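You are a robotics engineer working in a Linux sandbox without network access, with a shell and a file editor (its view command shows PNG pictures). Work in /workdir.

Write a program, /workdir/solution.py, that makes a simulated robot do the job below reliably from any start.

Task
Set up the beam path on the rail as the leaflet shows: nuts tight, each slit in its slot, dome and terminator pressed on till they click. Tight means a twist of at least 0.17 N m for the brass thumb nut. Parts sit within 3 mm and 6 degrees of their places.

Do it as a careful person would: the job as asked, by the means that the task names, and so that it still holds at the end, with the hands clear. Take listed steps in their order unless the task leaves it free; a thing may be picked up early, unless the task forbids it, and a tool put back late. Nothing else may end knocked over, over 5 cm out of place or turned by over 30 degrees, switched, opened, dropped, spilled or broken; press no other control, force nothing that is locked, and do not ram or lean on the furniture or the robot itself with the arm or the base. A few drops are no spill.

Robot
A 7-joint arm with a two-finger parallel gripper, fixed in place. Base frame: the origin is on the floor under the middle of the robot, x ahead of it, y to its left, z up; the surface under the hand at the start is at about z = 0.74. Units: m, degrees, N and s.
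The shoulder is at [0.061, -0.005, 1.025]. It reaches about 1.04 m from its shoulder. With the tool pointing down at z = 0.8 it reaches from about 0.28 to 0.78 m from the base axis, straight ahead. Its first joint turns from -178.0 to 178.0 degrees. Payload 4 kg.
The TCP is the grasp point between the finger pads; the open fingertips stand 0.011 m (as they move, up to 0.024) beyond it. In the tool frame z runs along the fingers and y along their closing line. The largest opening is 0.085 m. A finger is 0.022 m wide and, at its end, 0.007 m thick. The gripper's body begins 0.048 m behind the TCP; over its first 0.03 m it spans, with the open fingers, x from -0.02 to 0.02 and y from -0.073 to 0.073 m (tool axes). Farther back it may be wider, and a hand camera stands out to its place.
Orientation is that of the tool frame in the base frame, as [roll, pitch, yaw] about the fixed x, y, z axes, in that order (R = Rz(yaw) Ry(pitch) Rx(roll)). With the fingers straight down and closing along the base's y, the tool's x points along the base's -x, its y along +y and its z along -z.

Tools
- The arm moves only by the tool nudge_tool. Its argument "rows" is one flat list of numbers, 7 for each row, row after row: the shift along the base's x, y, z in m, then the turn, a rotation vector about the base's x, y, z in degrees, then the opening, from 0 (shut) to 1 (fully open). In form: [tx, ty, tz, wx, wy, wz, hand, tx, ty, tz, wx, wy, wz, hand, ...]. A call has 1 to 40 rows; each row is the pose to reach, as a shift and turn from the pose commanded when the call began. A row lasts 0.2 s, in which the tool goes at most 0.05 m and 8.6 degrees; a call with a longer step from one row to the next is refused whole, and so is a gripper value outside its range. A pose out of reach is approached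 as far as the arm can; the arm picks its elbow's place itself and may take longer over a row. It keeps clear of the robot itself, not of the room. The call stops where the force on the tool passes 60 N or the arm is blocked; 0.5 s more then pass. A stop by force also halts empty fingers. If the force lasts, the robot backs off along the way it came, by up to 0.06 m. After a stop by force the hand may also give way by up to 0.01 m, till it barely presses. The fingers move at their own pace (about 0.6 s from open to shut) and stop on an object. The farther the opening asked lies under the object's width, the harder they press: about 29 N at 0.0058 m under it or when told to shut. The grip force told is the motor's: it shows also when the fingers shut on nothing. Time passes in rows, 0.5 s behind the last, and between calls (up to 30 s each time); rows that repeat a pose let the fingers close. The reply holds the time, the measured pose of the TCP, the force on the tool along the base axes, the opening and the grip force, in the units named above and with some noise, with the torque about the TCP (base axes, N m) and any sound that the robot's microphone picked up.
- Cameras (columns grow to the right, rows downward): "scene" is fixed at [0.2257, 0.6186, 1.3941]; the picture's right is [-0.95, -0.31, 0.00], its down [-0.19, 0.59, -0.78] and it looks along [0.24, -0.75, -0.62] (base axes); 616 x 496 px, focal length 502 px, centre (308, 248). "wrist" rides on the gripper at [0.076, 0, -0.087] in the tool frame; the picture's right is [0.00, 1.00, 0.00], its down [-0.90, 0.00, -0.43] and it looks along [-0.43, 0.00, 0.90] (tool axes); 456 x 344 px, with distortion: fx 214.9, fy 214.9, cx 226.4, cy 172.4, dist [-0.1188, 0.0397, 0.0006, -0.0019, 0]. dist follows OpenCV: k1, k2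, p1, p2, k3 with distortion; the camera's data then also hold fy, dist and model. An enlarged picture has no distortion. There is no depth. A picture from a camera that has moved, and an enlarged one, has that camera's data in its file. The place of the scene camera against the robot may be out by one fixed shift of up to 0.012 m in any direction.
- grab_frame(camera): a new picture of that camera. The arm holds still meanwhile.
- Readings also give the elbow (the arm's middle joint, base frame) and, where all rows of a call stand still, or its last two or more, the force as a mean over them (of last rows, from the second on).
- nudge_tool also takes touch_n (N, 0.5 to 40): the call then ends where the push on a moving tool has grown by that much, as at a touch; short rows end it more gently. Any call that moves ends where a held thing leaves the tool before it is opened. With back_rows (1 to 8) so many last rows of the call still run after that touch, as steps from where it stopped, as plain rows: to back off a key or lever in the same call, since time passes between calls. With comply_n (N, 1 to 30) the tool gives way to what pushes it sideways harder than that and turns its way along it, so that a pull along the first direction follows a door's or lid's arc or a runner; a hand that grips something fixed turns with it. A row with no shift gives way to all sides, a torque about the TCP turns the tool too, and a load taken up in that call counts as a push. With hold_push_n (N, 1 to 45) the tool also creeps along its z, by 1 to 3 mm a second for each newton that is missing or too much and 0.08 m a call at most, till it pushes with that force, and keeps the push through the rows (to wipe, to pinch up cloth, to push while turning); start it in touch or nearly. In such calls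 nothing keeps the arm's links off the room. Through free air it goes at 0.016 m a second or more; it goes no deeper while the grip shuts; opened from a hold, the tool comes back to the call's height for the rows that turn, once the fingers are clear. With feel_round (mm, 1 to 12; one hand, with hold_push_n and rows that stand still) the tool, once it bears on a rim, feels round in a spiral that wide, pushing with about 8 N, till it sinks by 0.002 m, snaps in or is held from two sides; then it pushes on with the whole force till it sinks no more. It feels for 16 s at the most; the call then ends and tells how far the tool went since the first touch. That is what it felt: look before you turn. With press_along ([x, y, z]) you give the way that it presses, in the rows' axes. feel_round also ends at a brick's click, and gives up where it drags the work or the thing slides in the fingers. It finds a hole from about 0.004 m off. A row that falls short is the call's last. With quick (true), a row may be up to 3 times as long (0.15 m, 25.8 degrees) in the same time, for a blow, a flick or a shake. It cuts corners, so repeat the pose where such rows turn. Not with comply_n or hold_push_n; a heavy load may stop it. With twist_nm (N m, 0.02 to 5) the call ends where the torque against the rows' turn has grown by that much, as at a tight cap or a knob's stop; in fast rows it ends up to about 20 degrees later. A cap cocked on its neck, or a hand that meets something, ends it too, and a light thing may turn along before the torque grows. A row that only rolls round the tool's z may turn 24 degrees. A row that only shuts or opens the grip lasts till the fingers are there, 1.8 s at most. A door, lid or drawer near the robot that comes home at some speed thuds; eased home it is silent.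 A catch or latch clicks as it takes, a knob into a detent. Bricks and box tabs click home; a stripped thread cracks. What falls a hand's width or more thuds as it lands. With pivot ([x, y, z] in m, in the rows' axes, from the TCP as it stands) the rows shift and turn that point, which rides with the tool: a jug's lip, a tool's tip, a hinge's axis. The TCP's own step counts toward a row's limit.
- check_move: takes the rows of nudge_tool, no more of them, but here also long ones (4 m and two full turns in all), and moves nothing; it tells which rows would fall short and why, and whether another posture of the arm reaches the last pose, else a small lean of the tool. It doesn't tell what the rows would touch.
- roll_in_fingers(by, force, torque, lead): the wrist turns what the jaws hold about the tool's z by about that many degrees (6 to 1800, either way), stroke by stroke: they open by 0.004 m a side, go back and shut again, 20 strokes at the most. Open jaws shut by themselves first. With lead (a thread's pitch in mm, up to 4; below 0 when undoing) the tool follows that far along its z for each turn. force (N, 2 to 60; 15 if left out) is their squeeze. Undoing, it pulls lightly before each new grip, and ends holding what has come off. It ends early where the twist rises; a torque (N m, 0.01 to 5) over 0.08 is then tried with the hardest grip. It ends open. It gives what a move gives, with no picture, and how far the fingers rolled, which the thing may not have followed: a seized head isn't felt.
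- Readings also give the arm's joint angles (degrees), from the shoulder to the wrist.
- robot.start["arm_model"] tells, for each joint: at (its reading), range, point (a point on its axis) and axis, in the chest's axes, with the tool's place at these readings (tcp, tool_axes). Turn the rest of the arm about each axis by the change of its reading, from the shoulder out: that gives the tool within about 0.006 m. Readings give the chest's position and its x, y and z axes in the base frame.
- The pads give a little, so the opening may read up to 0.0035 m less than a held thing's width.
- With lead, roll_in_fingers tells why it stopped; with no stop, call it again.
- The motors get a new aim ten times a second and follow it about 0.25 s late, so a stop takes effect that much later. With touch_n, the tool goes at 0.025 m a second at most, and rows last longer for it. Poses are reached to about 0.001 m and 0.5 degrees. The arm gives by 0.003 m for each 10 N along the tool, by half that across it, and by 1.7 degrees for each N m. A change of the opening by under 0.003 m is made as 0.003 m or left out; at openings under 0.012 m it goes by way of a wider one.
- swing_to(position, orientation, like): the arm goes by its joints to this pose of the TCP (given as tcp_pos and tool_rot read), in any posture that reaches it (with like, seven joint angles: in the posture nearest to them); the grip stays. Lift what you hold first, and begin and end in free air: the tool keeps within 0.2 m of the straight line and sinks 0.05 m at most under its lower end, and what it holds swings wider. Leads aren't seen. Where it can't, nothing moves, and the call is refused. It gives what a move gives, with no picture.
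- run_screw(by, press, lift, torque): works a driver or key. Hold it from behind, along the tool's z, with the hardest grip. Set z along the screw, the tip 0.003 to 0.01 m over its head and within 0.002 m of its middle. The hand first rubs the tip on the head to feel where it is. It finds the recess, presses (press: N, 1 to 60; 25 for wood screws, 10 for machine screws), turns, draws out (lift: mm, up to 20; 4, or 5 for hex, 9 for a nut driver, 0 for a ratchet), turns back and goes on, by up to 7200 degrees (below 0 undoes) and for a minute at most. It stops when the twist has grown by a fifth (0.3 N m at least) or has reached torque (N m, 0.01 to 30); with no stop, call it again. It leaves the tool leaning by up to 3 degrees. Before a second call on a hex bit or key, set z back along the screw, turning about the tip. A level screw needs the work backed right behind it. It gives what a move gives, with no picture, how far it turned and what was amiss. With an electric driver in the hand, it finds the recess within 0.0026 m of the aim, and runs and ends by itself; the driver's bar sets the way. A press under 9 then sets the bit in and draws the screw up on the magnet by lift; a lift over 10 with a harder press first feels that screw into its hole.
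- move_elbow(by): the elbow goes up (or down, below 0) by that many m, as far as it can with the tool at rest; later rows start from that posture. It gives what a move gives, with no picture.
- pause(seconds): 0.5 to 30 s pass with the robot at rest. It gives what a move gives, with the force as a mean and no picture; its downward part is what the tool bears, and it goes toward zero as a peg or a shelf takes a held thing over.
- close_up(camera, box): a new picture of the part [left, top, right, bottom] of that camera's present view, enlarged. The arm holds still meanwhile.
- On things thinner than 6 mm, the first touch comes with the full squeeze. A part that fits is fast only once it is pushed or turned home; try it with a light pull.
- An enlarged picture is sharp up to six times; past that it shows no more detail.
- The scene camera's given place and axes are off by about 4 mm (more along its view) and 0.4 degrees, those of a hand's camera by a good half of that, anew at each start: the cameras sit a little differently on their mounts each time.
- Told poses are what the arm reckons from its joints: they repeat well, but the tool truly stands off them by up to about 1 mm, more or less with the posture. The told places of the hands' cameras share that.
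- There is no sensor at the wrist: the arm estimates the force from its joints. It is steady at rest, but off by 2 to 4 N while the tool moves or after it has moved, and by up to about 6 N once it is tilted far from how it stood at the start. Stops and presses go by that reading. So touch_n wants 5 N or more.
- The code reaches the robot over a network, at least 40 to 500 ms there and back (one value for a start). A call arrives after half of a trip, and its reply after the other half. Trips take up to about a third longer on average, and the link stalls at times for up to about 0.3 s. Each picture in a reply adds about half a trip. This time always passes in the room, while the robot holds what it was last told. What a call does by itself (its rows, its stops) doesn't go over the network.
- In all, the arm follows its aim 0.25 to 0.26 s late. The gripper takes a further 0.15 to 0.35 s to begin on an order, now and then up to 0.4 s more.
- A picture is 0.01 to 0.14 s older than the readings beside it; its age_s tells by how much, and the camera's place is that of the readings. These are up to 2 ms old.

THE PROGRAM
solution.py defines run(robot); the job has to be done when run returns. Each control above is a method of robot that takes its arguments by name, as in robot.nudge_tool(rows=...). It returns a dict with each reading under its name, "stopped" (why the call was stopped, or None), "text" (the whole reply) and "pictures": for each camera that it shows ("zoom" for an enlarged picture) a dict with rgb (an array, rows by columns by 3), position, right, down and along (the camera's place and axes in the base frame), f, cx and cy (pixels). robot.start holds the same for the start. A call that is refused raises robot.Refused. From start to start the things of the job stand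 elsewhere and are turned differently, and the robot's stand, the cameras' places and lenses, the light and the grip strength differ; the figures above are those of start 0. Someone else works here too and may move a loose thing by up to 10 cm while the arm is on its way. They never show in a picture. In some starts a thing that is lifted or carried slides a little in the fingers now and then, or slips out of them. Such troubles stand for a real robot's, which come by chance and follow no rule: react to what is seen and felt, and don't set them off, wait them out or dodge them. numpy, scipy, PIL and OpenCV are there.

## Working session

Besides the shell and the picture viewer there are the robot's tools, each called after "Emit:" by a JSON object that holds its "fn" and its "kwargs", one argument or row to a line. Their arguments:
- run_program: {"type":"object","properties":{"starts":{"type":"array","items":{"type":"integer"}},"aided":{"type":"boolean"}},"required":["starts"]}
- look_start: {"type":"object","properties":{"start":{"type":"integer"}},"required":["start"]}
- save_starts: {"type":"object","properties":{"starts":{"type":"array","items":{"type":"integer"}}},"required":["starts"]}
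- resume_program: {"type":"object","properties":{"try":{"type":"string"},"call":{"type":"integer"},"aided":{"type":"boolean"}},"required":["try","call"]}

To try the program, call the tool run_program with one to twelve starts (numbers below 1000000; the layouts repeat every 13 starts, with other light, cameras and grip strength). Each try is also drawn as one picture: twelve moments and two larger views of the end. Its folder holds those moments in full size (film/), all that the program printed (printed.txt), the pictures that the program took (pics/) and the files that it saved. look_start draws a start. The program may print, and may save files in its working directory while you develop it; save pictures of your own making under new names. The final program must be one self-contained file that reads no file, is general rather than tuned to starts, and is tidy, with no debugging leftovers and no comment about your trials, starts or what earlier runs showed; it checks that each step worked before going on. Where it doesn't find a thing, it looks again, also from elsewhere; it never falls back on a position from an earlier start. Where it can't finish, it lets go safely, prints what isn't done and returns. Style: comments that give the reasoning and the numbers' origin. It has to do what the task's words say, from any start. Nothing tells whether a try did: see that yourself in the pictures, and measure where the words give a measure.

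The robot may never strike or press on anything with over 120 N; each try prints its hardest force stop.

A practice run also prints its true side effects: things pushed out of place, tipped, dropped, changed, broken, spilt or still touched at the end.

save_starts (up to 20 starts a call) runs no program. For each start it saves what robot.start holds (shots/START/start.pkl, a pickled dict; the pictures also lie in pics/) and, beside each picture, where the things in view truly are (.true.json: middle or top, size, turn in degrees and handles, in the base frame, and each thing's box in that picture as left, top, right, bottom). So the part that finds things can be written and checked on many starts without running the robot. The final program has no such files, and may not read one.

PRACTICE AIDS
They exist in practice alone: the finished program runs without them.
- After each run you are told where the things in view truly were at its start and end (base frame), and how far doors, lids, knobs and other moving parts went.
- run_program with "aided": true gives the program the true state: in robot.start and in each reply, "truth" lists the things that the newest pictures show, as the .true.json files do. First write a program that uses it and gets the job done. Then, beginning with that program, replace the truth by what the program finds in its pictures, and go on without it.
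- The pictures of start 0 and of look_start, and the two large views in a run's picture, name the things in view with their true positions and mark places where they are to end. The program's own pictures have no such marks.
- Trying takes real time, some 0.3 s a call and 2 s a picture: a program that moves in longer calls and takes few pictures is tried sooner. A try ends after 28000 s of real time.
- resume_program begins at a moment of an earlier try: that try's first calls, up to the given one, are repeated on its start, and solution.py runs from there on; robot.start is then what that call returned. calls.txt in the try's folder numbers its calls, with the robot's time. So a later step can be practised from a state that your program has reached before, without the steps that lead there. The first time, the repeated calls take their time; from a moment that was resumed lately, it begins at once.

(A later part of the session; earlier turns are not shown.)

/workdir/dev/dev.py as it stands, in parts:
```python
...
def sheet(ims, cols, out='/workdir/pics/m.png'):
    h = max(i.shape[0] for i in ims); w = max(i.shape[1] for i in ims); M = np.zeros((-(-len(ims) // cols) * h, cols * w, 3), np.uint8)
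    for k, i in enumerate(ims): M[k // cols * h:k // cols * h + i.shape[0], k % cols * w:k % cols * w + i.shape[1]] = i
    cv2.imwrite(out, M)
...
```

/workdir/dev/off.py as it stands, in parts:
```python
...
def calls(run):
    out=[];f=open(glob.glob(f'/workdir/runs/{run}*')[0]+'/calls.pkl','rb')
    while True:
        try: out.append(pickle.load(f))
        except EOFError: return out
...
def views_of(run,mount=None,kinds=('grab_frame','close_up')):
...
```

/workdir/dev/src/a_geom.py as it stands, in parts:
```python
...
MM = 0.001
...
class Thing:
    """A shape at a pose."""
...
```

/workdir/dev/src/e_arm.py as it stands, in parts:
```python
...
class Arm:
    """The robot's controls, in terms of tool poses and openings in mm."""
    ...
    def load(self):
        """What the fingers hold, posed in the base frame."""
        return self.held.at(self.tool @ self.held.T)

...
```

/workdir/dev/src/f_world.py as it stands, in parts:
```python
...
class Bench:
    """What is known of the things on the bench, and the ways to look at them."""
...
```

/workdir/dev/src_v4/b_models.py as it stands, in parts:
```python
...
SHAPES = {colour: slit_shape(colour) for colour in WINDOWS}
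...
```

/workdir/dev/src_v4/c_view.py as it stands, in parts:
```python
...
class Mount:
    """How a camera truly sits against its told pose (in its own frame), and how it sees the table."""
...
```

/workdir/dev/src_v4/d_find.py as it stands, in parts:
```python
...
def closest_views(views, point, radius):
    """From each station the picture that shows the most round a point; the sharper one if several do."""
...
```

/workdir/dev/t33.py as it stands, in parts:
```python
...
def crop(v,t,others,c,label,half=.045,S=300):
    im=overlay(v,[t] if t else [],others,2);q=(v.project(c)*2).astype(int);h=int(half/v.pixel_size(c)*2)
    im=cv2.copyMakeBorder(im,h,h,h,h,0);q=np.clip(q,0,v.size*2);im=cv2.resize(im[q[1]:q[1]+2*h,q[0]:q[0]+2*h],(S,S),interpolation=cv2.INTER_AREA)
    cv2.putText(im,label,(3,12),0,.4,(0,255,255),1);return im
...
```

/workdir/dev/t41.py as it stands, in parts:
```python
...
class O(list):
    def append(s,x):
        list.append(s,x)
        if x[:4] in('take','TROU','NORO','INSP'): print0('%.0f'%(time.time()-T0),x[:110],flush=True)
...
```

```bash
cd /workdir && sed -n 225,340p dev/src/d_find.py; sed -n 1,125p dev/src/c_view.py; cat dev/off.py dev/t33.py
```

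```text
    scatter = Tether(Thing(kind, shape, np.eye(4)), 1.5, 6, pose(mark)).scatter
    poses, scores = climb(merit, distinct(poses, merit(poses, 2.5), shape, 20, 20), scatter, stages)
    found = [Thing(kind, shape, T) for T in distinct(poses, scores, shape, 4, 10)]
    for thing in found:
        fit([Tether(thing, 1, 4)], views, (0.8, 0.5), others, most=200)
    thing = found[merit(np.array([thing.T for thing in found]), 0.5).argmax()]
    fit([Tether(thing, 1, 4)], views, (0.6, 0.4), others)
    thing.likeness = likeness(thing, views, others)
    return thing


# ------------------------------------------------------------------ finding what stands upright

class Maps:
    """The pictures redrawn as maps of levels over the table, in which templates are slid about."""

    def __init__(self, views, low, high, step):
        self.stations, self.step = by_station(views), step
        self.xs, self.ys = (np.arange(low[i], high[i], step) for i in (0, 1))
        self.smooth, self.maps = {}, {}

    def _drawn(self, group, image_of, z):
        """One station's pictures on one level, and where they show anything."""
        drawn, shown = 0, np.zeros((len(self.ys), len(self.xs)), np.float32)
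        for view in sorted(group, key=lambda v: v.f):
            clear = level_picture(view, view.colour("clear"), self.xs, self.ys, z) > 0.99
            level = level_picture(view, image_of(view), self.xs, self.ys, z)
            drawn, shown = np.where(clear.reshape(clear.shape + (1,) * (level.ndim - 2)), level, drawn), np.maximum(shown, clear)
        return drawn, cv2.erode(shown, np.ones((3, 3)))

    def _smooth(self, view):
        if view not in self.smooth:
            sigma = max(0.35 * self.step * view.f / (view.eye[2] - TABLE), 0.3)
            self.smooth[view] = cv2.GaussianBlur(view.rgb.astype(np.float32), (0, 0), sigma)
        return self.smooth[view]

    def _edges(self, level):
        strength, shares, _ = edge_ways(*(cv2.Sobel(level, cv2.CV_32F, *d, scale=0.125) for d in ((1, 0), (0, 1))))
        return saturate(strength / 1.5) * np.array(shares)

    def get(self, what, level):
        """The map (in percent) of a colour or of "edges" at a level (counted in steps); 20 where nothing is seen."""
        if (what, level) not in self.maps:
            total, count = 0.2 * 0.1, 0.1
            for group in self.stations:
                image_of = self._smooth if what == "edges" else lambda view: view.colour(what)
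                drawn, shown = self._drawn(group, image_of, TABLE + level * self.step)
                total, count = total + shown * (self._edges(drawn) if what == "edges" else drawn), count + shown
            self.maps[what, level] = np.uint8(100 * total / count + 0.5)
        return self.maps[what, level]

    def search(self, shape, z, most):
        """The best poses of a shape standing at height z, by its level edges and its top's colours."""
        eye = shape.centre + [0, 0, 5.0]
        edges, _ = shape.visible_edges(eye)
        edges = edges[np.abs(shape.tangents[edges, 2]) < 0.9]
        rng = np.random.default_rng(0)
        edges = rng.choice(edges, min(110, len(edges)), False, shape.length[edges] / shape.length[edges].sum())
        top = np.flatnonzero((shape.skin_normals[:, 2] > 0.4) & ~shape.hides(shape.skin, eye))
        top = rng.choice(top, min(50, len(top)), False)
        points = np.vstack([shape.points[edges], shape.skin[top]])
        levels = np.round((points[:, 2] + z - TABLE) / self.step).astype(int)
        pad = int(np.abs(points).max() * 1.5 / self.step) + 2
        kinds = ["edges"] * len(edges) + list(shape.skin_colours[top])
        maps = {key: np.pad(m, [(0, 0)] * (m.ndim - 2) + [(pad, pad)] * 2, constant_values=20)
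                for key in set(zip(kinds, levels)) for m in [self.get(*key)]}
        rows, columns = len(self.ys), len(self.xs)
        best, best_yaw = np.zeros((rows, columns), np.float32), np.zeros((rows, columns))
        for yaw in np.linspace(0, 360, int(np.clip(4.5 * shape.radius / self.step, 60, 150)), endpoint=False):
            offsets = np.round(points @ turn(UP, yaw).T / self.step).astype(int) + pad
            ways = way_of(shape.tangents[edges] @ turn(UP, yaw).T)
            sums = np.zeros((2, rows, columns), np.uint16)
            for k, (i, j, _) in enumerate(offsets):
                layer = maps[kinds[k], levels[k]]
                sums[int(k >= len(edges))] += (layer[ways[k]] if k < len(edges) else layer)[j:j + rows, i:i + columns]
            score = sums[0] / np.float32(len(edges)) * (sums[1] / np.float32(len(top)) + 10)
            best_yaw[score > best] = yaw
            best = np.maximum(best, score)
        peaks = np.argwhere(best == cv2.dilate(best, np.ones((7, 7))))
        peaks = sorted(peaks, key=lambda peak: -best[tuple(peak)])[:most]
        return [flat_pose(self.xs[i], self.ys[j], z, best_yaw[j, i]) for j, i in peaks]


def find_upright(kind, maps, views, heights, others, tilt=0.01, rest=np.eye(4), model=None):
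    """A thing at its likeliest place, standing (or lying as rest says) at one of these heights."""
    model = model or SHAPES[kind]
    shape, results = Shape.joined([(model, rest)]), []
    for z in heights:
        for T in maps.search(shape, z, 3):
            for flip in (0, 180):           # outlines are often alike after half a turn
                thing = Thing(kind, model, T @ pose(shape.centre) @ flat_pose(0, 0, 0, flip) @ pose(-shape.centre) @ rest)
                near = closest_views(views, thing.centre, shape.radius) or views
                fit([Tether(thing, (10, 10, tilt), (tilt, tilt, 5))], near, np.array([1.5, 1, 0.6, 0.4]) * maps.step / MM, others, most=250)
                thing.likeness = likeness(thing, near, others)
                results.append(thing)
    return max(results, key=lambda thing: thing.likeness)


def find_large(kind, maps, views, others):
    """A carrier or the screen: standing on the bench, a tray or the rail, or else fallen over."""
    best = None
    for rest in [np.eye(4)] + [rest for rest, _ in rests(kind) if rest[2, 2] < 0.99]:
        thing = find_upright(kind, maps, views, TABLE + np.array([8, 0, RAIL_HEIGHT]) * MM, others, 3, rest)
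        near = closest_views(views, thing.centre, thing.shape.radius) or views
        fit([Tether(thing, 2, 3)], near, (1.2, 0.8, 0.6, 0.45), others)
        thing.likeness = likeness(thing, near, others)
        best = thing if best is None or thing.likeness > best.likeness else best
        if best.likeness > (0.3 if kind == "screen" else 0.43):
            break
    return best


@functools.cache
def rests(kind):
    """The ways that a part can rest on the level z = 0, with the angle that would tip it: the most upright first."""
    shape, found = SHAPES[kind], {}

# ------------------------------------------------------------------ pictures and edge fitting

def camera_pose(picture):
    return pose(picture["position"], np.c_[picture["right"], picture["down"], picture["along"]])


class Mount:
    """How a camera truly sits against its told pose (in its own frame), and how it sees the table."""

    def __init__(self, metres, degrees):
        self.error, self.table_colour = np.eye(4), np.full(3, 165.0)
        self.spread = np.r_[[metres] * 3, [np.radians(degrees)] * 3]


class View:
    """One picture as a pinhole image, with the things that ride in front of the lens.

    Pictures from one station share one shift: the error of the arm's told pose there.
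    """

    def __init__(self, picture, mount, hand=(), shift=None):
        self.mount, self.hand, self.shift = mount, list(hand), np.zeros(3) if shift is None else shift
        self.told = camera_pose(picture)
        # The told centre counts from the picture's corner; OpenCV counts from the first pixel's middle.
        self.f, self.c = float(picture["f"]), np.array([picture["cx"], picture["cy"]]) - 0.5
        self.rgb = np.ascontiguousarray(picture["rgb"])
        self.size = np.array(self.rgb.shape[1::-1])
        self.dist = picture.get("dist")
        if self.dist is not None:
            K = np.array([[self.f, 0, self.c[0]], [0, picture.get("fy", self.f), self.c[1]], [0, 0, 1]])
            self.rgb = cv2.undistort(self.rgb, K, np.asarray(self.dist, float))
        self._colours, self._edge_maps = {}, {}

    @property
    def T(self):
        return shifted(self.told @ self.mount.error, self.shift)

    @property
    def eye(self):
        return self.T[:3, 3]

    def project(self, points):
        T = self.T
        q = (np.asarray(points) - T[:3, 3]) @ T[:3, :3]
        return q[..., :2] / np.maximum(q[..., 2:], 1e-3) * self.f + self.c

    def rays(self, pixels):
        xy = (np.asarray(pixels, float) - self.c) / self.f
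        return unit(np.concatenate([xy, np.ones(xy.shape[:-1] + (1,))], -1)) @ self.T[:3, :3].T

    def on_level(self, pixels, z):
        rays = self.rays(pixels)
        return self.eye + rays * (z - self.eye[2]) / np.minimum(rays[..., 2:], -1e-3)

    def inside(self, pixels, border=2):
        return np.all((pixels >= border) & (pixels <= self.size - 1 - border), -1)

    def cells(self, pixels):
        """Rows and columns for looking pixel positions up in a map."""
        cells = np.clip(pixels + 0.5, 0, self.size - 1).astype(int)
        return cells[..., 1], cells[..., 0]

    def pixel_size(self, point):
        return abs((point - self.eye) @ self.T[:3, 2]) / self.f

    def may_show(self, thing):
        middle, corner = self.rays([self.size / 2, (0, 0)])
        to_thing = thing.centre - self.eye
        half_width = np.degrees(np.arcsin(min(1.0, thing.shape.radius / np.linalg.norm(to_thing))))
        return half_width >= 90 or angle_between(middle, to_thing) < half_width + 1.2 * angle_between(middle, corner)

    def shows(self, point, border=0.0):
        point = np.asarray(point)
        return bool(self.inside(self.project(point), border / self.pixel_size(point))
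                    and not hidden_by(self.hand, point[None], self.eye)[0])

    def gradient(self):
        smooth = cv2.GaussianBlur(self.rgb.astype(np.float32), (0, 0), 0.8)
        return [cv2.Sobel(smooth, cv2.CV_32F, *d, scale=0.125) for d in ((1, 0), (0, 1))]

    def edge_strength(self, pixels, normals):
        """Colour change across a line at these pixels, less the change along it (levels a pixel)."""
        gx, gy = (sample(g, pixels) for g in self.gradient)
        nx, ny = normals[..., :1], normals[..., 1:]
        across, along = gx * nx + gy * ny, gy * nx - gx * ny
        return np.sqrt(np.maximum(np.mean(across * across - along * along, -1), 0))

    def edge_maps(self, blur):
        """For each of the WAYS that an edge may run: how much better than by chance (in percent) one is found
        at each pixel, give or take some pixels of blur. In print and other clutter, chance is high."""
        blur = 2 ** int(np.clip(round(math.log2(blur)), 0, 4))
        if blur not in self._edge_maps:
            strength, shares, normals = edge_ways(*self.gradient)
            pixels = np.float32(np.indices(self.size).T)
            crest = (strength > sample(strength, pixels + normals)) & (strength >= sample(strength, pixels - normals))
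            maps = []
            for share in shares:
                near = np.minimum(cv2.GaussianBlur(crest * saturate(strength) * share, (0, 0), blur) * 2.5 * blur, 1)
                maps.append(np.int8(100 * (near - cv2.blur(near, (10 * blur + 1,) * 2))))
            self._edge_maps[blur] = np.array(maps)
        return self._edge_maps[blur]

    def clear(self):
        """Mask of the pixels that the hand leaves free."""
        mask = np.ones(self.rgb.shape[:2], np.uint8)
        for corners in (apply(thing.T, corners) for thing in self.hand for _, corners in thing.shape.solids):
            if ((corners - self.eye) @ self.T[:3, 2]).min() > 0.005:
                cv2.fillConvexPoly(mask, cv2.convexHull(np.round(self.project(corners)).astype(np.int32)), 0)
        return cv2.erode(mask, np.ones((5, 5), np.uint8)) > 0

    def colour(self, name):
        return self.colour_map(name) / np.float32(255)

    def colour_map(self, name):
        """How well each pixel fits a named colour, 0 to 255; "clear" is whatever the hand leaves free."""
        if name not in self._colours:
            rgb = cv2.GaussianBlur(self.rgb.astype(np.float32), (0, 0), 0.9)
            # Balancing on the table (a faintly green grey) takes out the light's and camera's cast.
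            fits = 1 if name == "clear" else colour_fit(name, rgb * np.float32([0.60, 0.62, 0.61] / self.mount.table_colour), rgb > 249)
            self._colours[name] = np.uint8(255 * fits * self.clear)
        return self._colours[name]

# offline helpers: exec the sources and dev hooks
import sys,glob,json,os,pickle,time
for _f in sorted(glob.glob('/workdir/dev/src/*.py'))+['/workdir/dev/dev.py']: exec(compile(open(_f).read(),_f,'exec'))
os.makedirs('/tmp/off',exist_ok=True);_LOG['dir']='/tmp/off'
def calls(run):
    out=[];f=open(glob.glob(f'/workdir/runs/{run}*')[0]+'/calls.pkl','rb')
    while True:
        try: out.append(pickle.load(f))
        except EOFError: return out
class Replay:
    class Refused(Exception): pass
    class End(BaseException): pass
    def __init__(s,run,at=0):
        s.c=calls(run);s.start=s.c[0][2];s.k=at
    def __getattr__(s,name):
        def call(**a):
            s.k+=1
            if s.k>=len(s.c): raise s.End('end of record')
            n,b,r=s.c[s.k]
            if n!=name: raise s.End(f'call {s.k}: recorded {n}, asked {name}')
            if isinstance(r,str): raise s.Refused(r)
            _LOG['calls']+=1
            return r
        return call
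def views_of(run,mount=None,kinds=('grab_frame','close_up')):
    rb=Replay(run);arm=Arm(rb);eyes=Eyes(arm);V=[]
    if mount: eyes.mount=mount
    for k,(n,a,r) in enumerate(rb.c[1:],1):
        if isinstance(r,str): continue
        if 'tcp_pos' in r: arm._read(r)
        if n in kinds:
            v=eyes._view(list(r['pictures'].values())[0]);v.k=k;v.tool=arm.tool;V.append(v)
    return V,eyes
NAMES={'orange foil':'orange','red div':'red','yellow beam':'yellow','blue guard':'blue','green rec':'green','white beta':'white','purple att':'purple','pink powder':'powder','brass thumb':'nut',
       'silver slit':'silver','sample stage':'stage','teal slit':'teal','strip det':'detector','brass scatter':'screen','alignment rail':'rail'}
def truth(L):
    """(kind, centre, yaw, tilt) of what the true files list for a layout"""
    out=[]
    for f in sorted(glob.glob(f'/workdir/shots/{L%13}/pics/*true.json')+glob.glob(f'/workdir/shots/{L%13+13}/pics/*true.json')):
        d=json.load(open(f));d=d if isinstance(d,list) else d.get('things',d)
        for t in d:
            k=[v for n,v in NAMES.items() if t['name'].startswith(n)]
            if k and 'centre' in t and not any(o[0]==k[0] and np.linalg.norm(o[1]-t['centre'])<0.004 for o in out): out.append((k[0],np.array(t['centre']),t.get('yaw',0),t.get('tilt',0)))
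    return out
def pack(views):
    ids=[id(v.shift) for v in views]
    return [dict(rgb=v.rgb,f=v.f,cx=v.c[0]+.5,cy=v.c[1]+.5,position=v.told[:3,3],right=v.told[:3,0],down=v.told[:3,1],along=v.told[:3,2],station=ids.index(id(v.shift)),shift=v.shift,hand=v.hand[0].T) for v in views]
def unpack(pics,mount):
    sh={};return [View(p,mount,[hand_at(p['hand'],85,True)],sh.setdefault(p['station'],p['shift'].copy())) for p in pics]
def load_bench(name):
    d=pickle.load(open(f'/workdir/dev/bench/{name}.pkl','rb'));m=Mount(2.3*MM,.25);m.error,m.table_colour=d['mount']
    return d['L'],unpack(d['small'],m),unpack(d['large'],m),[Thing(n,SHAPES[n],T) for n,T in d['fixed']]
BENCH=sorted(os.path.basename(f)[:-4] for f in glob.glob('/workdir/dev/bench/*.pkl'))
exec(open('/workdir/dev/off.py').read())
def crop(v,t,others,c,label,half=.045,S=300):
    im=overlay(v,[t] if t else [],others,2);q=(v.project(c)*2).astype(int);h=int(half/v.pixel_size(c)*2)
    im=cv2.copyMakeBorder(im,h,h,h,h,0);q=np.clip(q,0,v.size*2);im=cv2.resize(im[q[1]:q[1]+2*h,q[0]:q[0]+2*h],(S,S),interpolation=cv2.INTER_AREA)
    cv2.putText(im,label,(3,12),0,.4,(0,255,255),1);return im
def stock(name):
    out=[]
    for n,T,l in pickle.load(open(f'/tmp/off/stock_{name}.pkl','rb')): out.append(Thing(n,SHAPES[n],T));out[-1].likeness=l
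    return out
if __name__=='__main__':
  ims=[]
  for L in range(13):
    ns=[n for n in BENCH if n.startswith('L%02d'%L)];S=[stock(n) for n in ns]
    for k in('nut','dome','terminator'): print(L,k,[[(int(angle_between(t.T[:3,2],UP)),round(t.likeness,2)) for t in sorted(s,key=lambda t:t.centre[0]) if t.name==k] for s in S][-1])
    for n,s in zip(ns[:-1],S):
        for t in S[-1]:
            o=[u for u in s if u.name==t.name]
            if not o: continue
            u=min(o,key=lambda u:np.linalg.norm(u.centre-t.centre));d=np.linalg.norm(u.centre-t.centre)/MM;a=angle_between(u.T[:3,2],t.T[:3,2])
            if d>2.5 or a>5:
                print('   differs',n,t.name,round(d,1),round(a),round(u.likeness,2),round(t.likeness,2))
                if t.name in SMALL:
                    _,V,_,fx=load_bench(n);vs=closest_views(V,t.centre,.03);ims+=[crop(v,u if d<30 else t,fx[:3]+s,t.centre,f'{n} {t.name}',.03,220) for v in vs]+[np.zeros((9,9,3),np.uint8)]*(3-len(vs))
  sheet(ims,6)
```

```bash
cd /workdir && export OMP_NUM_THREADS=1 OPENBLAS_NUM_THREADS=1 && grep -n "^def colour_fit" -B22 -A34 dev/src/c_view.py; cat > dev/t42.py <<'E'
exec(open('/workdir/dev/t33.py').read().split("if __name__")[0])
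def scene(run,state,first,last):
    d=pickle.load(open(glob.glob(f'/workdir/runs/{run}*')[0]+f'/state{state:03d}.pkl','rb'));m=Mount(2.3*MM,.25);m.error,m.table_colour=d['mount']
    V=[v for v in views_of(run,m)[0] if first<=v.k<=last]
    class Rb: start=calls(run)[0][2]
    b=Bench(Arm(Rb));b.eyes.mount=m
    def ts(L):
        out=[Thing(n,SHAPES[n],T) for n,T,_ in L]
        for t,x in zip(out,L): t.likeness=x[2]
        return out
    b.rail,b.tray,b.mat=ts(d['fixed']);b.furniture,b.loose,b.mounted,b.last_seen,b.bare_table=ts(d['furniture']),ts(d['loose']),ts(d['mounted']),{t.name:t for t in ts(d['last'])},d['bare']
    return b,V
if __name__=='__main__':
    b,V=scene('019_start59',496,497,548);c=np.array([.566,.09,.766])
    ims=[crop(v,None,[],c,str(v.k),.04,220) for W in([v for v in V if v.k<=512],[v for v in V if v.k>542]) for v in closest_views(W,c,.03)]
    sheet(ims,6)
E
python3 dev/t42.py
```

```text
132-    even, mixed = np.mean(gy * gy - gx * gx, -1), -2 * np.mean(gx * gy, -1)
133-    square = np.hypot(even, mixed) + 1e-6
134-    shares = [np.maximum((even * math.cos(a) + mixed * math.sin(a)) / square, 0) ** 2 for a in np.arange(WAYS) * 2 * np.pi / WAYS]
135-    along = np.arctan2(mixed, even) / 2
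136-    return np.sqrt(square), shares, np.stack([-np.sin(along), np.cos(along)], -1)
137-
138-
139-def way_of(tangents):
140-    return np.round(heading(tangents) / 180 * WAYS).astype(int) % WAYS
141-
142-
143-# Hue (degrees) and saturation ranges, read off balanced pictures of the parts. The dome is "amber".
144-HUES = {"pink": (331, 351, 0.19, 0.46), "red": (354, 371, 0.42, 0.95), "orange": (14, 25, 0.48, 1), "amber": (24.5, 35, 0.5, 1),
145-        "brass": (35, 44.5, 0.42, 0.84), "yellow": (42.3, 49, 0.6, 1), "green": (108, 148, 0.3, 0.9), "teal": (165, 200, 0.3, 1),
146-        "blue": (212, 234, 0.42, 0.9), "purple": (252, 282, 0.25, 0.75), "cream": (36, 62, 0.085, 0.26),
147-        "navy": (197, 229, 0.11, 0.33), "white": (20, 66, 0.03, 0.1)}
148-
149-
150-def within(values, low, high, soft):
151-    return np.clip(np.minimum(values - low, high - values) / soft + 0.5, 0, 1)
152-
153-
154:def colour_fit(name, rgb, clipped):
155-    """0 to 1 for each balanced pixel, on a scale where the table's value is 0.62."""
156-    if name in HUES:
157-        # A clipped channel may be any brighter, so it gets what this colour would have beside the next channel.
158-        low, high, pale, strong = HUES[name]
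159-        typical = cv2.cvtColor(np.float32([[[(low + high) / 2 % 360, (pale + strong) / 2, 1]]]), cv2.COLOR_HSV2RGB)[0, 0]
160-        glaring = clipped.any(-1)
161-        light, unknown = rgb[glaring] / typical, clipped[glaring]
162-        light = np.where(unknown.all(1), light.max(1), light[np.arange(len(light)), np.argmax(typical * ~unknown, 1)])
163-        rgb[glaring] = np.maximum(rgb[glaring], light[:, None] * typical * unknown)
164-    hue, saturation, value = np.moveaxis(cv2.cvtColor(rgb, cv2.COLOR_RGB2HSV), -1, 0)
165-    if name == "dark":
166-        return within(value, -1, 0.27, 0.12) * within(saturation * value, -1, 0.06, 0.04)
167-    if name == "grey":
168-        return within(saturation * value, -1, 0.15, 0.06)
169-    if name == "white":                     # ivory: too pale for its hue to be read, but warmer than the table
170-        red, green, blue = np.moveaxis(cv2.GaussianBlur(rgb, (0, 0), 1.2) + 1e-3, -1, 0)
171-        return within(red / green, 0.988, 1.07, 0.016) * within(blue / green, 0.91, 0.995, 0.025) * within(value, 0.42, 9, 0.45)
172-    if name == "bright":                    # bare metal, which may mirror anything pale
173-        return within(saturation * value, -1, 0.15, 0.06) * within(value, 0.36, 9, 0.2)
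174-    if name == "table":
175-        return within(saturation, -1, 0.1, 0.03) * within(value, 0.48, 0.74, 0.06)
176-    if name == "bore":
177-        return within(value, -1, 0.36, 0.2)
178-    fits = within(wrapped(hue - (low + high) / 2), (low - high) / 2, (high - low) / 2, 2.5)
179-    return fits * within(saturation, pale, strong + 0.05 * (strong == 1), min(pale / 2, 0.1)) * within(value, 0.1, 1.4, 0.08)
180-
181-
182-def sample(image, pixels):
183-    """Bilinear samples of an image at pixel positions of any array shape."""
184-    flat = np.asarray(pixels, np.float32).reshape(-1, 2)
185-    rows = -(-len(flat) // 256)
186-    padded = np.zeros((max(rows, 1) * 256, 2), np.float32)
187-    padded[:len(flat)] = flat
188-    values = cv2.remap(image, padded.reshape(-1, 256, 2), None, cv2.INTER_LINEAR, borderMode=cv2.BORDER_REPLICATE)
```

View /workdir/pics/m.png

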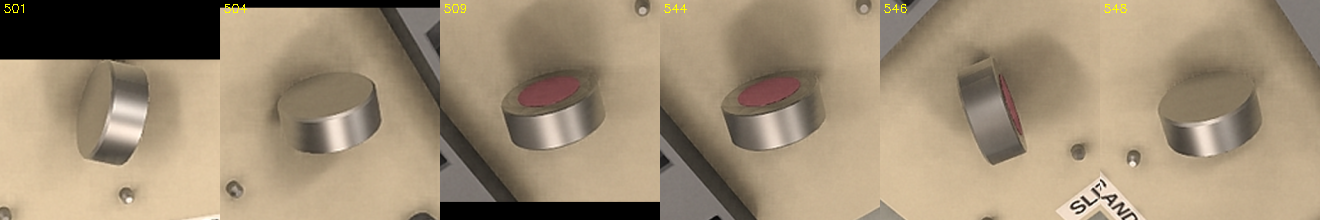

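```bash
cd /workdir && for s in 52 54; do grep -E "pressed|REVIEW|sector" runs/019_start$s/log.txt | cut -c1-120; tail -32 runs/019_start$s/log.txt | grep "sits?" | awk '{$1="";$2="";$3="";print}' | tr '\n' ';'; echo; done; awk -F'[][ ]' '($2>=440 && $2<=470)' runs/019_start59/log.txt | cut -c1-150 | head -24; python3 - <<'E'
import cv2,numpy as np
a=[cv2.imread(f'/workdir/runs/019_start{s}/film.png') for s in(52,54)]
import glob
ims=[]
for s in (52,54):
    fs=sorted(glob.glob(f'/workdir/runs/019_start{s}/pics/*zoom*.png'))[-12:]
    ims.append(np.hstack([cv2.resize(cv2.imread(f),(320,241)) for f in fs[4:8]]))
cv2.imwrite('/workdir/pics/m.png',np.vstack(ims))
E
```

```text
[151 406s]   sector -75 75 height 6.3
[188 723s]   sector -75 75 height 5.9
[215 974s]   sector -75 75 height 6.3
[244 1241s]   sector 0 65 height 6.5
[464 2186s]   pressed 16  [ 0.6 -0.3  1.3]
[465 2200s]   pressed 24 snap [ 0.2 -0.3 -2. ]
[503 2316s]   pressed 16  [ 0.8 -0.2  1.5]
[504 2327s]   pressed 24 snap [ 1.1 -0.1  0.2]
   nut [ 0.1 -1. 0.5] 0.421;   nut [ 0.2 -0.7 0.3] 0.403;   nut [ 0. -0.2 0.2] 0.377;   nut [0.3 0.9 0.1] 1.54;   orange [ 0.3 -0.9 0.6] 0.641;   red [ 0. -0.1 0.3] 1.03;   yellow [0. 0.4 0.3] 0.871;   blue [-0.3 0.3 0.1] 1.06;   green [ 0.3 -0.4 -0.3] 0.499;   white [ 0.2 0.3 -0.3] 0.0697;   purple [ 0.1 0.4 -0.4] 1.97;   orange [-0. -0.2 -0.5] 0.603;   powder [-0.1 0.6 -0.3] 0.143;   dome [-0.3 -0.8 0.4] 0.398;   screen [-0.9 -0.2 -1. ] 3.15;   terminator [ 0.3 0.1 -0.6] 0.63;
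[158 412s]   sector -75 75 height 6
[188 670s]   sector -75 75 height 5.6
[220 953s]   sector -75 75 height 6.1
[252 1234s]   sector 0 65 height 6.2
[451 2018s]   pressed 16  [0.5 0.4 1. ]
[452 2031s]   pressed 24 snap [ 0.3  0.4 -0.4]
[492 2132s]   pressed 16  [ 0.3  0.6 -0.5]
[493 2143s]   pressed 24 snap [-0.1  1.  -2.8]
   nut [ 0.3 -0.7 0.9] 0.883;   nut [ 0.3 -0.3 0.9] 0.341;   nut [0.4 0.3 0.9] 0.548;   nut [0.5 1.3 1. ] 0.88;   orange [ 0.2 -0.4 0.8] 1.27;   red [-0.2 -0.3 0.6] 1.56;   yellow [-0.1 0.2 0.4] 1.83;   blue [ 0.4 -0.4 0.6] 0.742;   green [0.3 0.5 0.5] 0.684;   white [-0.1 0.3 0.3] 0.609;   purple [-0.3 0.5 0.4] 0.353;   orange [0.3 0.5 0.7] 0.536;   powder [0.2 0.5 0.3] 1.24;   dome [-0.3 0. 0.3] 0.378;   screen [-1.1 -0.1 -0.2] 2.55;   terminator [ 0.3 0.6 -0.4] 0.893;
[440 2143s]   width 30.1 of 30 force [0.  0.8 0.8]
[441 2144s]   held purple support 0.67 0.69  change in tool [0.  0.1 0.6] [0.2 0.5 0.4]
[444 2152s]   held purple support 0.81 0.82  change in tool [-0.6  0.3  0.5] [-0.  -1.7 -0.2]
[445 2154s] rail support 0.832 moved [-0.2  0.1  0.1] 0.0736
[447 2157s]   held purple support 0.80 0.80  change in tool [-0.3 -0.2 -0.1] [ 0.   0.1 -0.2]
[448 2159s] rail support 0.822 moved [ 0.1 -0.1 -0.1] 0.0584
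[449 2161s]   lined up [-0.1  0.2 29.8] joints [ 51.2  51.6  26.1  62.7 -20.3  70.  -67.4] force [-1.3  0.7  1.3]
[450 2173s]   touched True off seat [-0.3  0.2  0.2] force [-1.4  1.3  2.5] 
[453 2180s] rail support 0.782 moved [-0.1  0.2  0. ] 0.00698
[453 2180s] confirm purple was 0.43 now 0.643 moved [ 0.1 -0.  -0.4] 0.442
[453 2180s]     sits? purple [ 0.1 -0.  -0.4] 0.442
[453 2180s]     sits? purple [ 0.1 -0.  -0.4] 0.442
[453 2180s]     sits? purple [ 0.1 -0.  -0.4] 0.442
[453 2180s] STATE orange
[453 2180s] hunt orange [0.722 0.275 0.763]
[468 2199s]   candidates [('orange', 0.67)]
[468 2199s] found orange 0.668 [0.547 0.198 0.756] tilt 90
[468 2199s] STATE orange
[468 2200s] take orange cost 6.9 lean in part 45 lean 45 tip [ 0.   7.6 38.6] 16 28
```

View /workdir/pics/m.png

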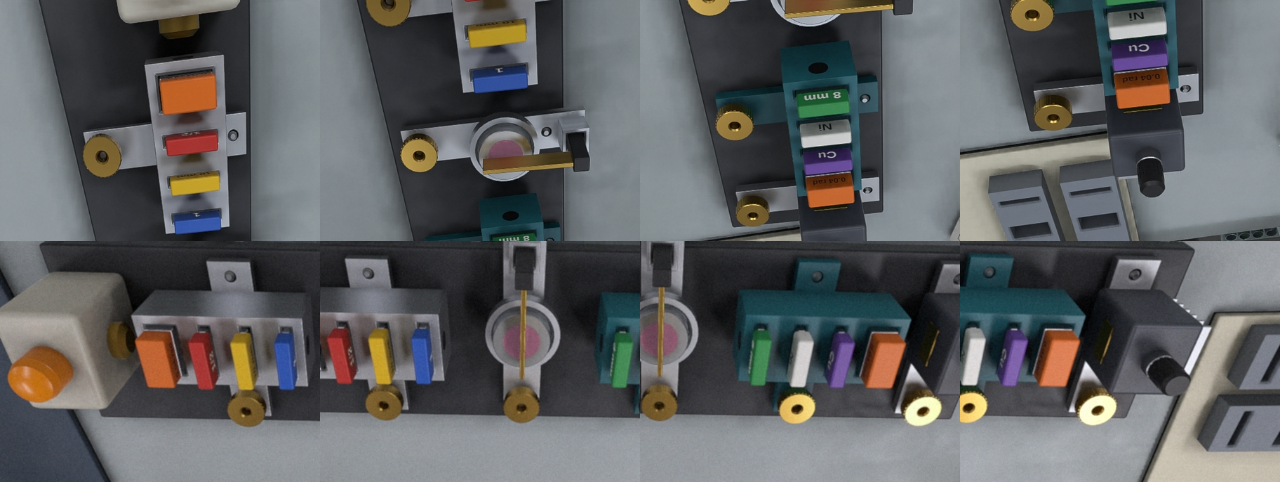

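```bash
cd /workdir && awk -F'[][ ]' '($2<=75)' runs/019_start59/log.txt | cut -c1-170 | grep -v "^.*confirm" | head -52; grep -n "orange" runs/019_start59/log.txt | cut -c1-120 | head -20; sed -n 190,354p dev/src/c_view.py
```

```text
[16 44s] overview [('rail', 0.38, array([0.459, 0.452]), -40), ('tray', 0.49, array([0.615, 0.094]), 45), ('mat', 0.25, array([0.156, 0.625]), 42), ('leaflet', 0.66, arra
[33 74s]   elbow 0.0167 [ 16.1  45.1 -19.4  50.5  25.8  93.3  69. ]
[48 91s]   elbow 0.0184 [ 51.6  17.5 -31.9 108.5   9.7  29.1  92.6]
[62 112s] mount [-0.2  0.5 -3.5] [-0.174  0.127 -0.025]
[62 114s]   candidates [('teal', 0.68)]
[62 116s]   candidates [('silver', 0.59)]
[62 119s]   candidates [('detector', 0.48)]
[62 121s]   candidates [('stage', 0.68)]
[62 123s]   candidates [('screen', 0.36)]
[62 125s]   candidates [('detector', 0.48), ('screen', 0.36)]
[62 125s] found teal 0.691 [0.186 0.707 0.772] tilt 0
[62 125s] found silver 0.594 [0.076 0.606 0.772] tilt 0
[62 125s] found stage 0.679 [0.153 0.536 0.763] tilt 0
[62 125s] found detector 0.483 [0.256 0.632 0.784] tilt 0
[62 125s] found screen 0.356 [0.179 0.63  0.775] tilt 2
[62 129s]   candidates [('red', 0.63)]
[62 132s]   candidates [('blue', 0.7)]
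[62 136s]   candidates [('green', 0.61)]
[62 141s]   candidates [('purple', 0.67)]
[62 145s]   candidates [('orange', 0.7), ('orange', 0.69)]
[62 147s]   candidates [('powder', 0.76)]
[62 148s]   candidates [('dome', 0.76)]
[62 150s]   candidates [('yellow', 0.67)]
[62 153s]   candidates [('nut', 0.73), ('nut', 0.66), ('nut', 0.68), ('nut', 0.53)]
[62 156s]   candidates [('terminator', 0.18), ('terminator', 0.2), ('terminator', 0.17), ('terminator', 0.07), ('terminator', 0.61)]
[62 159s]   candidates [('white', 0.63)]
[62 160s]   candidates [('orange', 0.75)]
[62 160s] found red 0.63 [0.733 0.23  0.763] tilt 0
[62 160s] found blue 0.696 [0.631 0.192 0.774] tilt 1
[62 160s] found green 0.613 [ 0.589 -0.022  0.771] tilt 0
[62 160s] found purple 0.671 [0.624 0.119 0.773] tilt 22
[62 160s] found orange 0.731 [0.722 0.274 0.763] tilt 1
[62 160s] found powder 0.761 [0.555 0.109 0.755] tilt 1
[62 160s] found dome 0.38 [0.429 0.254 0.753] tilt 0
[62 160s] found yellow 0.681 [0.762 0.055 0.744] tilt 86
[62 160s] found nut 0.733 [ 0.62  -0.042  0.756] tilt 3
[62 160s] found nut 0.685 [0.576 0.018 0.756] tilt 1
[62 160s] found nut 0.661 [0.641 0.004 0.756] tilt 2
[62 160s] found nut 0.53 [0.501 0.131 0.749] tilt 12
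[62 160s] found terminator 0.61 [0.756 0.098 0.755] tilt 90
[62 160s] found white 0.629 [0.685 0.228 0.763] tilt 0
[68 192s]   candidates [('dome', 0.79)]
[68 192s] found dome 0.788 [0.428 0.256 0.752] tilt 0
[68 192s] STATE silver
[68 194s] take silver cost 0.957 lean in part 0 lean 0 tip [ 0.  0. 30.] 44 56
[72 204s]   at grasp: touched False [ 0.3  0.1 -0.7] 0.432 joints [ 80.7  56.3 -13.9  64.1  12.6  61.4  38.3] force [-1.8  0.7  1.6]
[73 206s]   width 44 of 44 force [-2.4  0.5  1.8]
[74 208s]   held silver support 0.84 0.84  change in tool [-0.5  0.1  0.8] [-0.2 -0.3 -0.1]
20:[62 145s]   candidates [('orange', 0.7), ('orange', 0.69)]
27:[62 160s]   candidates [('orange', 0.75)]
32:[62 160s] found orange 0.731 [0.722 0.274 0.763] tilt 1
241:[280 1639s] STATE orange
242:[280 1642s] take orange cost 1.59 lean in part 15 lean 15 tip [ 0.  -0.2 34.2] 16 28
243:[283 1647s] confirm orange was 0.731 now 0.724 moved [-0.   0.2  0.1] 0.665
246:[287 1654s]   held orange support 0.83 0.83  change in tool [-0.1  0.2  0.3] [ 0.7 -0.1 -0.9]
247:[290 1667s]   held orange support 0.84 0.84  change in tool [-0.   0.2 -0.2] [ 0.6 -0.6  0. ]
249:[293 1672s]   held orange support 0.84 0.85  change in tool [-0.1 -0.3 -0.4] [0.2 0.  0.1]
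254:[299 1692s] confirm orange was 0.43 now 0.745 moved [0.3 0.  0.3] 1.07
255:[299 1692s]     sits? orange [0.3 0.  0.3] 1.07
256:[299 1692s]     sits? orange [0.3 0.  0.3] 1.07
257:[299 1692s]     sits? orange [0.3 0.  0.3] 1.07
294:[359 1897s]   candidates [('orange', 0.74)]
296:[359 1899s]   candidates [('orange', 0.74)]
384:[453 2180s] STATE orange
385:[453 2180s] hunt orange [0.722 0.275 0.763]
386:[468 2199s]   candidates [('orange', 0.67)]
387:[468 2199s] found orange 0.668 [0.547 0.198 0.756] tilt 90
388:[468 2199s] STATE orange


def saturate(strength):
    """0 to 1: an edge of 3 levels a pixel stands clear of the cameras' grain (about 1)."""
    return strength ** 2 / (strength ** 2 + 9.0)


class Trace:
    """The edges of a thing that one view shows, and where the picture has them."""

    def __init__(self, thing, view, others=(), most=500):
        self.thing, self.view, shape = thing, view, thing.shape
        self.index = np.zeros(0, int)
        if not view.may_show(thing):
            return
        index, _ = shape.visible_edges(thing.local(view.eye))
        points = apply(thing.T, shape.points[index])
        seen = view.inside(view.project(points), 4)
        index, points = index[seen], points[seen]
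        stride = max(1, len(index) // most)
        index, points = index[::stride], points[::stride]
        hidden = hidden_by(others, points, view.eye, 0.4 * MM) | hidden_by(view.hand, points, view.eye)
        self.index = index[~hidden]
        self.stride = stride

    def place(self):
        shape, T = self.thing.shape, self.thing.T
        self.points = apply(T, shape.points[self.index])
        self.pixels = self.view.project(self.points)
        step = self.view.project(self.points + 1e-4 * shape.tangents[self.index] @ T[:3, :3].T) - self.pixels
        self.scale = self.view.pixel_size(self.points.mean(0))
        self.normals, self.ways = unit(step[:, ::-1] * [1, -1]), way_of(step)
        # An edge counts by the length (mm) that it has in the picture, so one seen end-on hardly counts.
        self.length = shape.length[self.index] * self.stride * np.linalg.norm(step, axis=1) * self.scale / 1e-4

    def measure(self, reach):
        """Offsets (pixels) to the likeliest edge within reach (m) of each sample, and their weights."""
        self.place()
        reach = max(reach / self.scale, 1.3)
        steps = np.arange(-math.ceil(2 * reach) - 1, math.ceil(2 * reach) + 2.0)
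        line = self.pixels[:, None] + steps[:, None] * self.normals[:, None]
        g = self.view.edge_strength(line, self.normals[:, None]) * self.view.inside(line, 1)
        left, mid, right = g[:, :-2], g[:, 1:-1], g[:, 2:]
        peak = (mid > left) & (mid >= right)
        offset = steps[1:-1] + np.clip(0.5 * (left - right) / np.minimum(left - 2 * mid + right, -1e-6), -0.5, 0.5)
        nearness = np.exp(-0.5 * (offset / reach) ** 2)
        best = np.argmax(peak * saturate(mid) * (mid + 1) ** 0.3 * nearness, 1)
        rows = np.arange(len(best))
        self.offset = offset[rows, best]
        self.found = (peak * saturate(mid) * nearness)[rows, best]
        self.reach = reach


def traces_of(thing, views, others=(), most=500):
    others = [o for o in others if o is not thing]
    return [t for t in (Trace(thing, view, others, most) for view in views) if len(t.index) >= 6]


def edge_support(thing, views, others=(), reach=0.35 * MM, level_only=False):
    """The share of the thing's expected edges (or of those level in the picture) that do show, and their length in mm."""
    found = total = 0.0
    for trace in traces_of(thing, views, others):
        trace.measure(reach)
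        length = trace.length * (trace.normals[:, 1] ** 2 if level_only else 1)
        found, total = found + trace.found @ length, total + length.sum()
    return found / max(total, 1e-9), total


class Tether:
    """Holds a thing to its present pose in a fit, by standard deviations (mm, degrees) along and
    about the axes of a frame; unless given, these are the base's axes through the thing's middle."""

    def __init__(self, thing, shift, degrees, frame=None):
        self.thing, self.prior = thing, thing.T.copy()
        T = inverse(pose(thing.centre) if frame is None else frame) @ thing.T
        R = T[:3, :3]
        moves = np.block([[R, np.cross(T[:3, 3], R.T).T], [np.zeros((3, 3)), R]])
        moves /= np.r_[np.broadcast_to(shift, 3) * MM, np.radians(np.broadcast_to(degrees, 3))][:, None]
        self.stiffness, self.scatter = moves.T @ moves, np.linalg.inv(moves)


def fit(tethers, views, reaches, others=(), mounts=(), most=500):
    """Move tethered things (and camera mounts) till their edges lie on the pictures' edges.

    Robust Gauss-Newton, two steps for each search reach (mm). The arm's told pose errs by some
    tenths of a millimetre with the posture, so while a mount is fitted, every station that
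    pictures were taken from may shift by that much as well.
    """
    things = [tether.thing for tether in tethers]
    stations = list({id(view.shift): view.shift for view in views}.values()) if mounts else []
    first_mount, first_station = 6 * len(things), 6 * (len(things) + len(mounts))
    size = first_station + 3 * len(stations)
    stiffness = linalg.block_diag(*[t.stiffness for t in tethers], *[np.diag(m.spread ** -2.0) for m in mounts],
                                  *[np.eye(3) / (0.4 * MM) ** 2] * len(stations))
    for reach in reaches:
        traces = [(k, trace) for k, thing in enumerate(things)
                  for trace in traces_of(thing, views, list(others) + list(things), most)]
        for _ in range(2):
            away = [to_twist(inverse(t.prior) @ t.thing.T) for t in tethers]
            away = np.concatenate(away + [to_twist(m.error) for m in mounts] + stations)
            H, b = stiffness.copy(), -stiffness @ away
            for k, trace in traces:
                trace.measure(reach * MM)
                view, T = trace.view, trace.view.T
                q = (trace.points - T[:3, 3]) @ T[:3, :3]
                n = trace.normals
                in_camera = np.c_[n, -np.sum(n * q[:, :2], 1) / q[:, 2]] * (view.f / q[:, 2:])
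                in_base = in_camera @ T[:3, :3].T
                in_thing = in_base @ things[k].T[:3, :3]
                J = np.zeros((len(q), size))
                J[:, 6 * k:6 * k + 6] = np.c_[in_thing, np.cross(things[k].shape.points[trace.index], in_thing)]
                if view.mount in mounts:
                    i = first_mount + 6 * list(mounts).index(view.mount)
                    J[:, i:i + 6] = -np.c_[in_camera, np.cross(q, in_camera)]
                    i = first_station + 3 * [id(s) for s in stations].index(id(view.shift))
                    J[:, i:i + 3] = -in_base
                # Errors along an edge go together: 4 mm count as one reading, a picture as 15 at most.
                weight = trace.found * trace.length / 4.0
                weight = weight / (1 + weight.sum() / 15.0) / (0.6 * trace.reach) ** 2
                H += J.T @ (J * weight[:, None])
                b += J.T @ (weight * trace.offset)
            step = np.linalg.solve(H, b)
            for k, thing in enumerate(things):
                thing.T = thing.T @ from_twist(step[6 * k:6 * k + 6])
            for k, mount in enumerate(mounts):
                mount.error = mount.error @ from_twist(step[first_mount + 6 * k:first_mount + 6 * k + 6])
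            for k, shift in enumerate(stations):
                shift += step[first_station + 3 * k:first_station + 3 * k + 3]


def climb(merit, poses, scatter, stages):
    """Improve each pose by a random walk. A stage is the size of its steps, and the blur (mm) that they are judged with."""
    rng, rows = np.random.default_rng(0), np.arange(len(poses))
    for size, blur in stages:
        steps = size * rng.normal(size=(len(poses), 24, 6)) @ scatter.T
        steps[:, 0] = 0
        tried = poses[:, None] @ from_twist(steps.reshape(-1, 6)).reshape(len(poses), -1, 4, 4)
        scores = merit(tried.reshape(-1, 4, 4), blur).reshape(len(poses), -1)
        poses, scores = tried[rows, scores.argmax(1)], scores.max(1)
    return poses, scores


def refit(tether, views, others=(), most=500, blur=1.2):
    """Move a thing to where most of its edges show, within some three times its tether's give.

    fit() follows the nearest edges, and these parts have many parallel ones a millimetre or two apart.
    So many poses are compared first, with a small handicap for straying, and fit() only does the last bit.
    """
    thing, traces = tether.thing, traces_of(tether.thing, views, others, 250)
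    for trace in traces:
        trace.place()

    def merit(poses, blur):
        found = sum(t.view.edge_maps(blur * MM / t.scale)[(t.ways, *t.view.cells(t.view.project(
            apply_each(poses, thing.shape.points[t.index]))))] @ t.length for t in traces) / sum(t.length.sum() for t in traces)
        away = to_twist(inverse(tether.prior) @ poses)
        return found - 2.5 * np.log1p(np.sum(away @ tether.stiffness * away, 1) / 2)

    if traces:
        poses = tether.prior @ from_twist(np.random.default_rng(0).normal(size=(800, 6)) * np.linspace(0, 2, 800)[:, None] @ tether.scatter.T)
        poses = poses[np.r_[0, np.argsort(-merit(poses, blur))[:7]]]
        stages = [(0.5, blur), (0.35, blur)] + [(size, max(blur / 2, 0.5)) for size in (0.35, 0.25, 0.2)] + [(0.15, 0.4), (0.1, 0.4)]
        poses, scores = climb(merit, poses, tether.scatter, stages)
        thing.T = poses[scores.argmax()]
        fit([tether], views, (0.7, 0.45), others, most=most)
```

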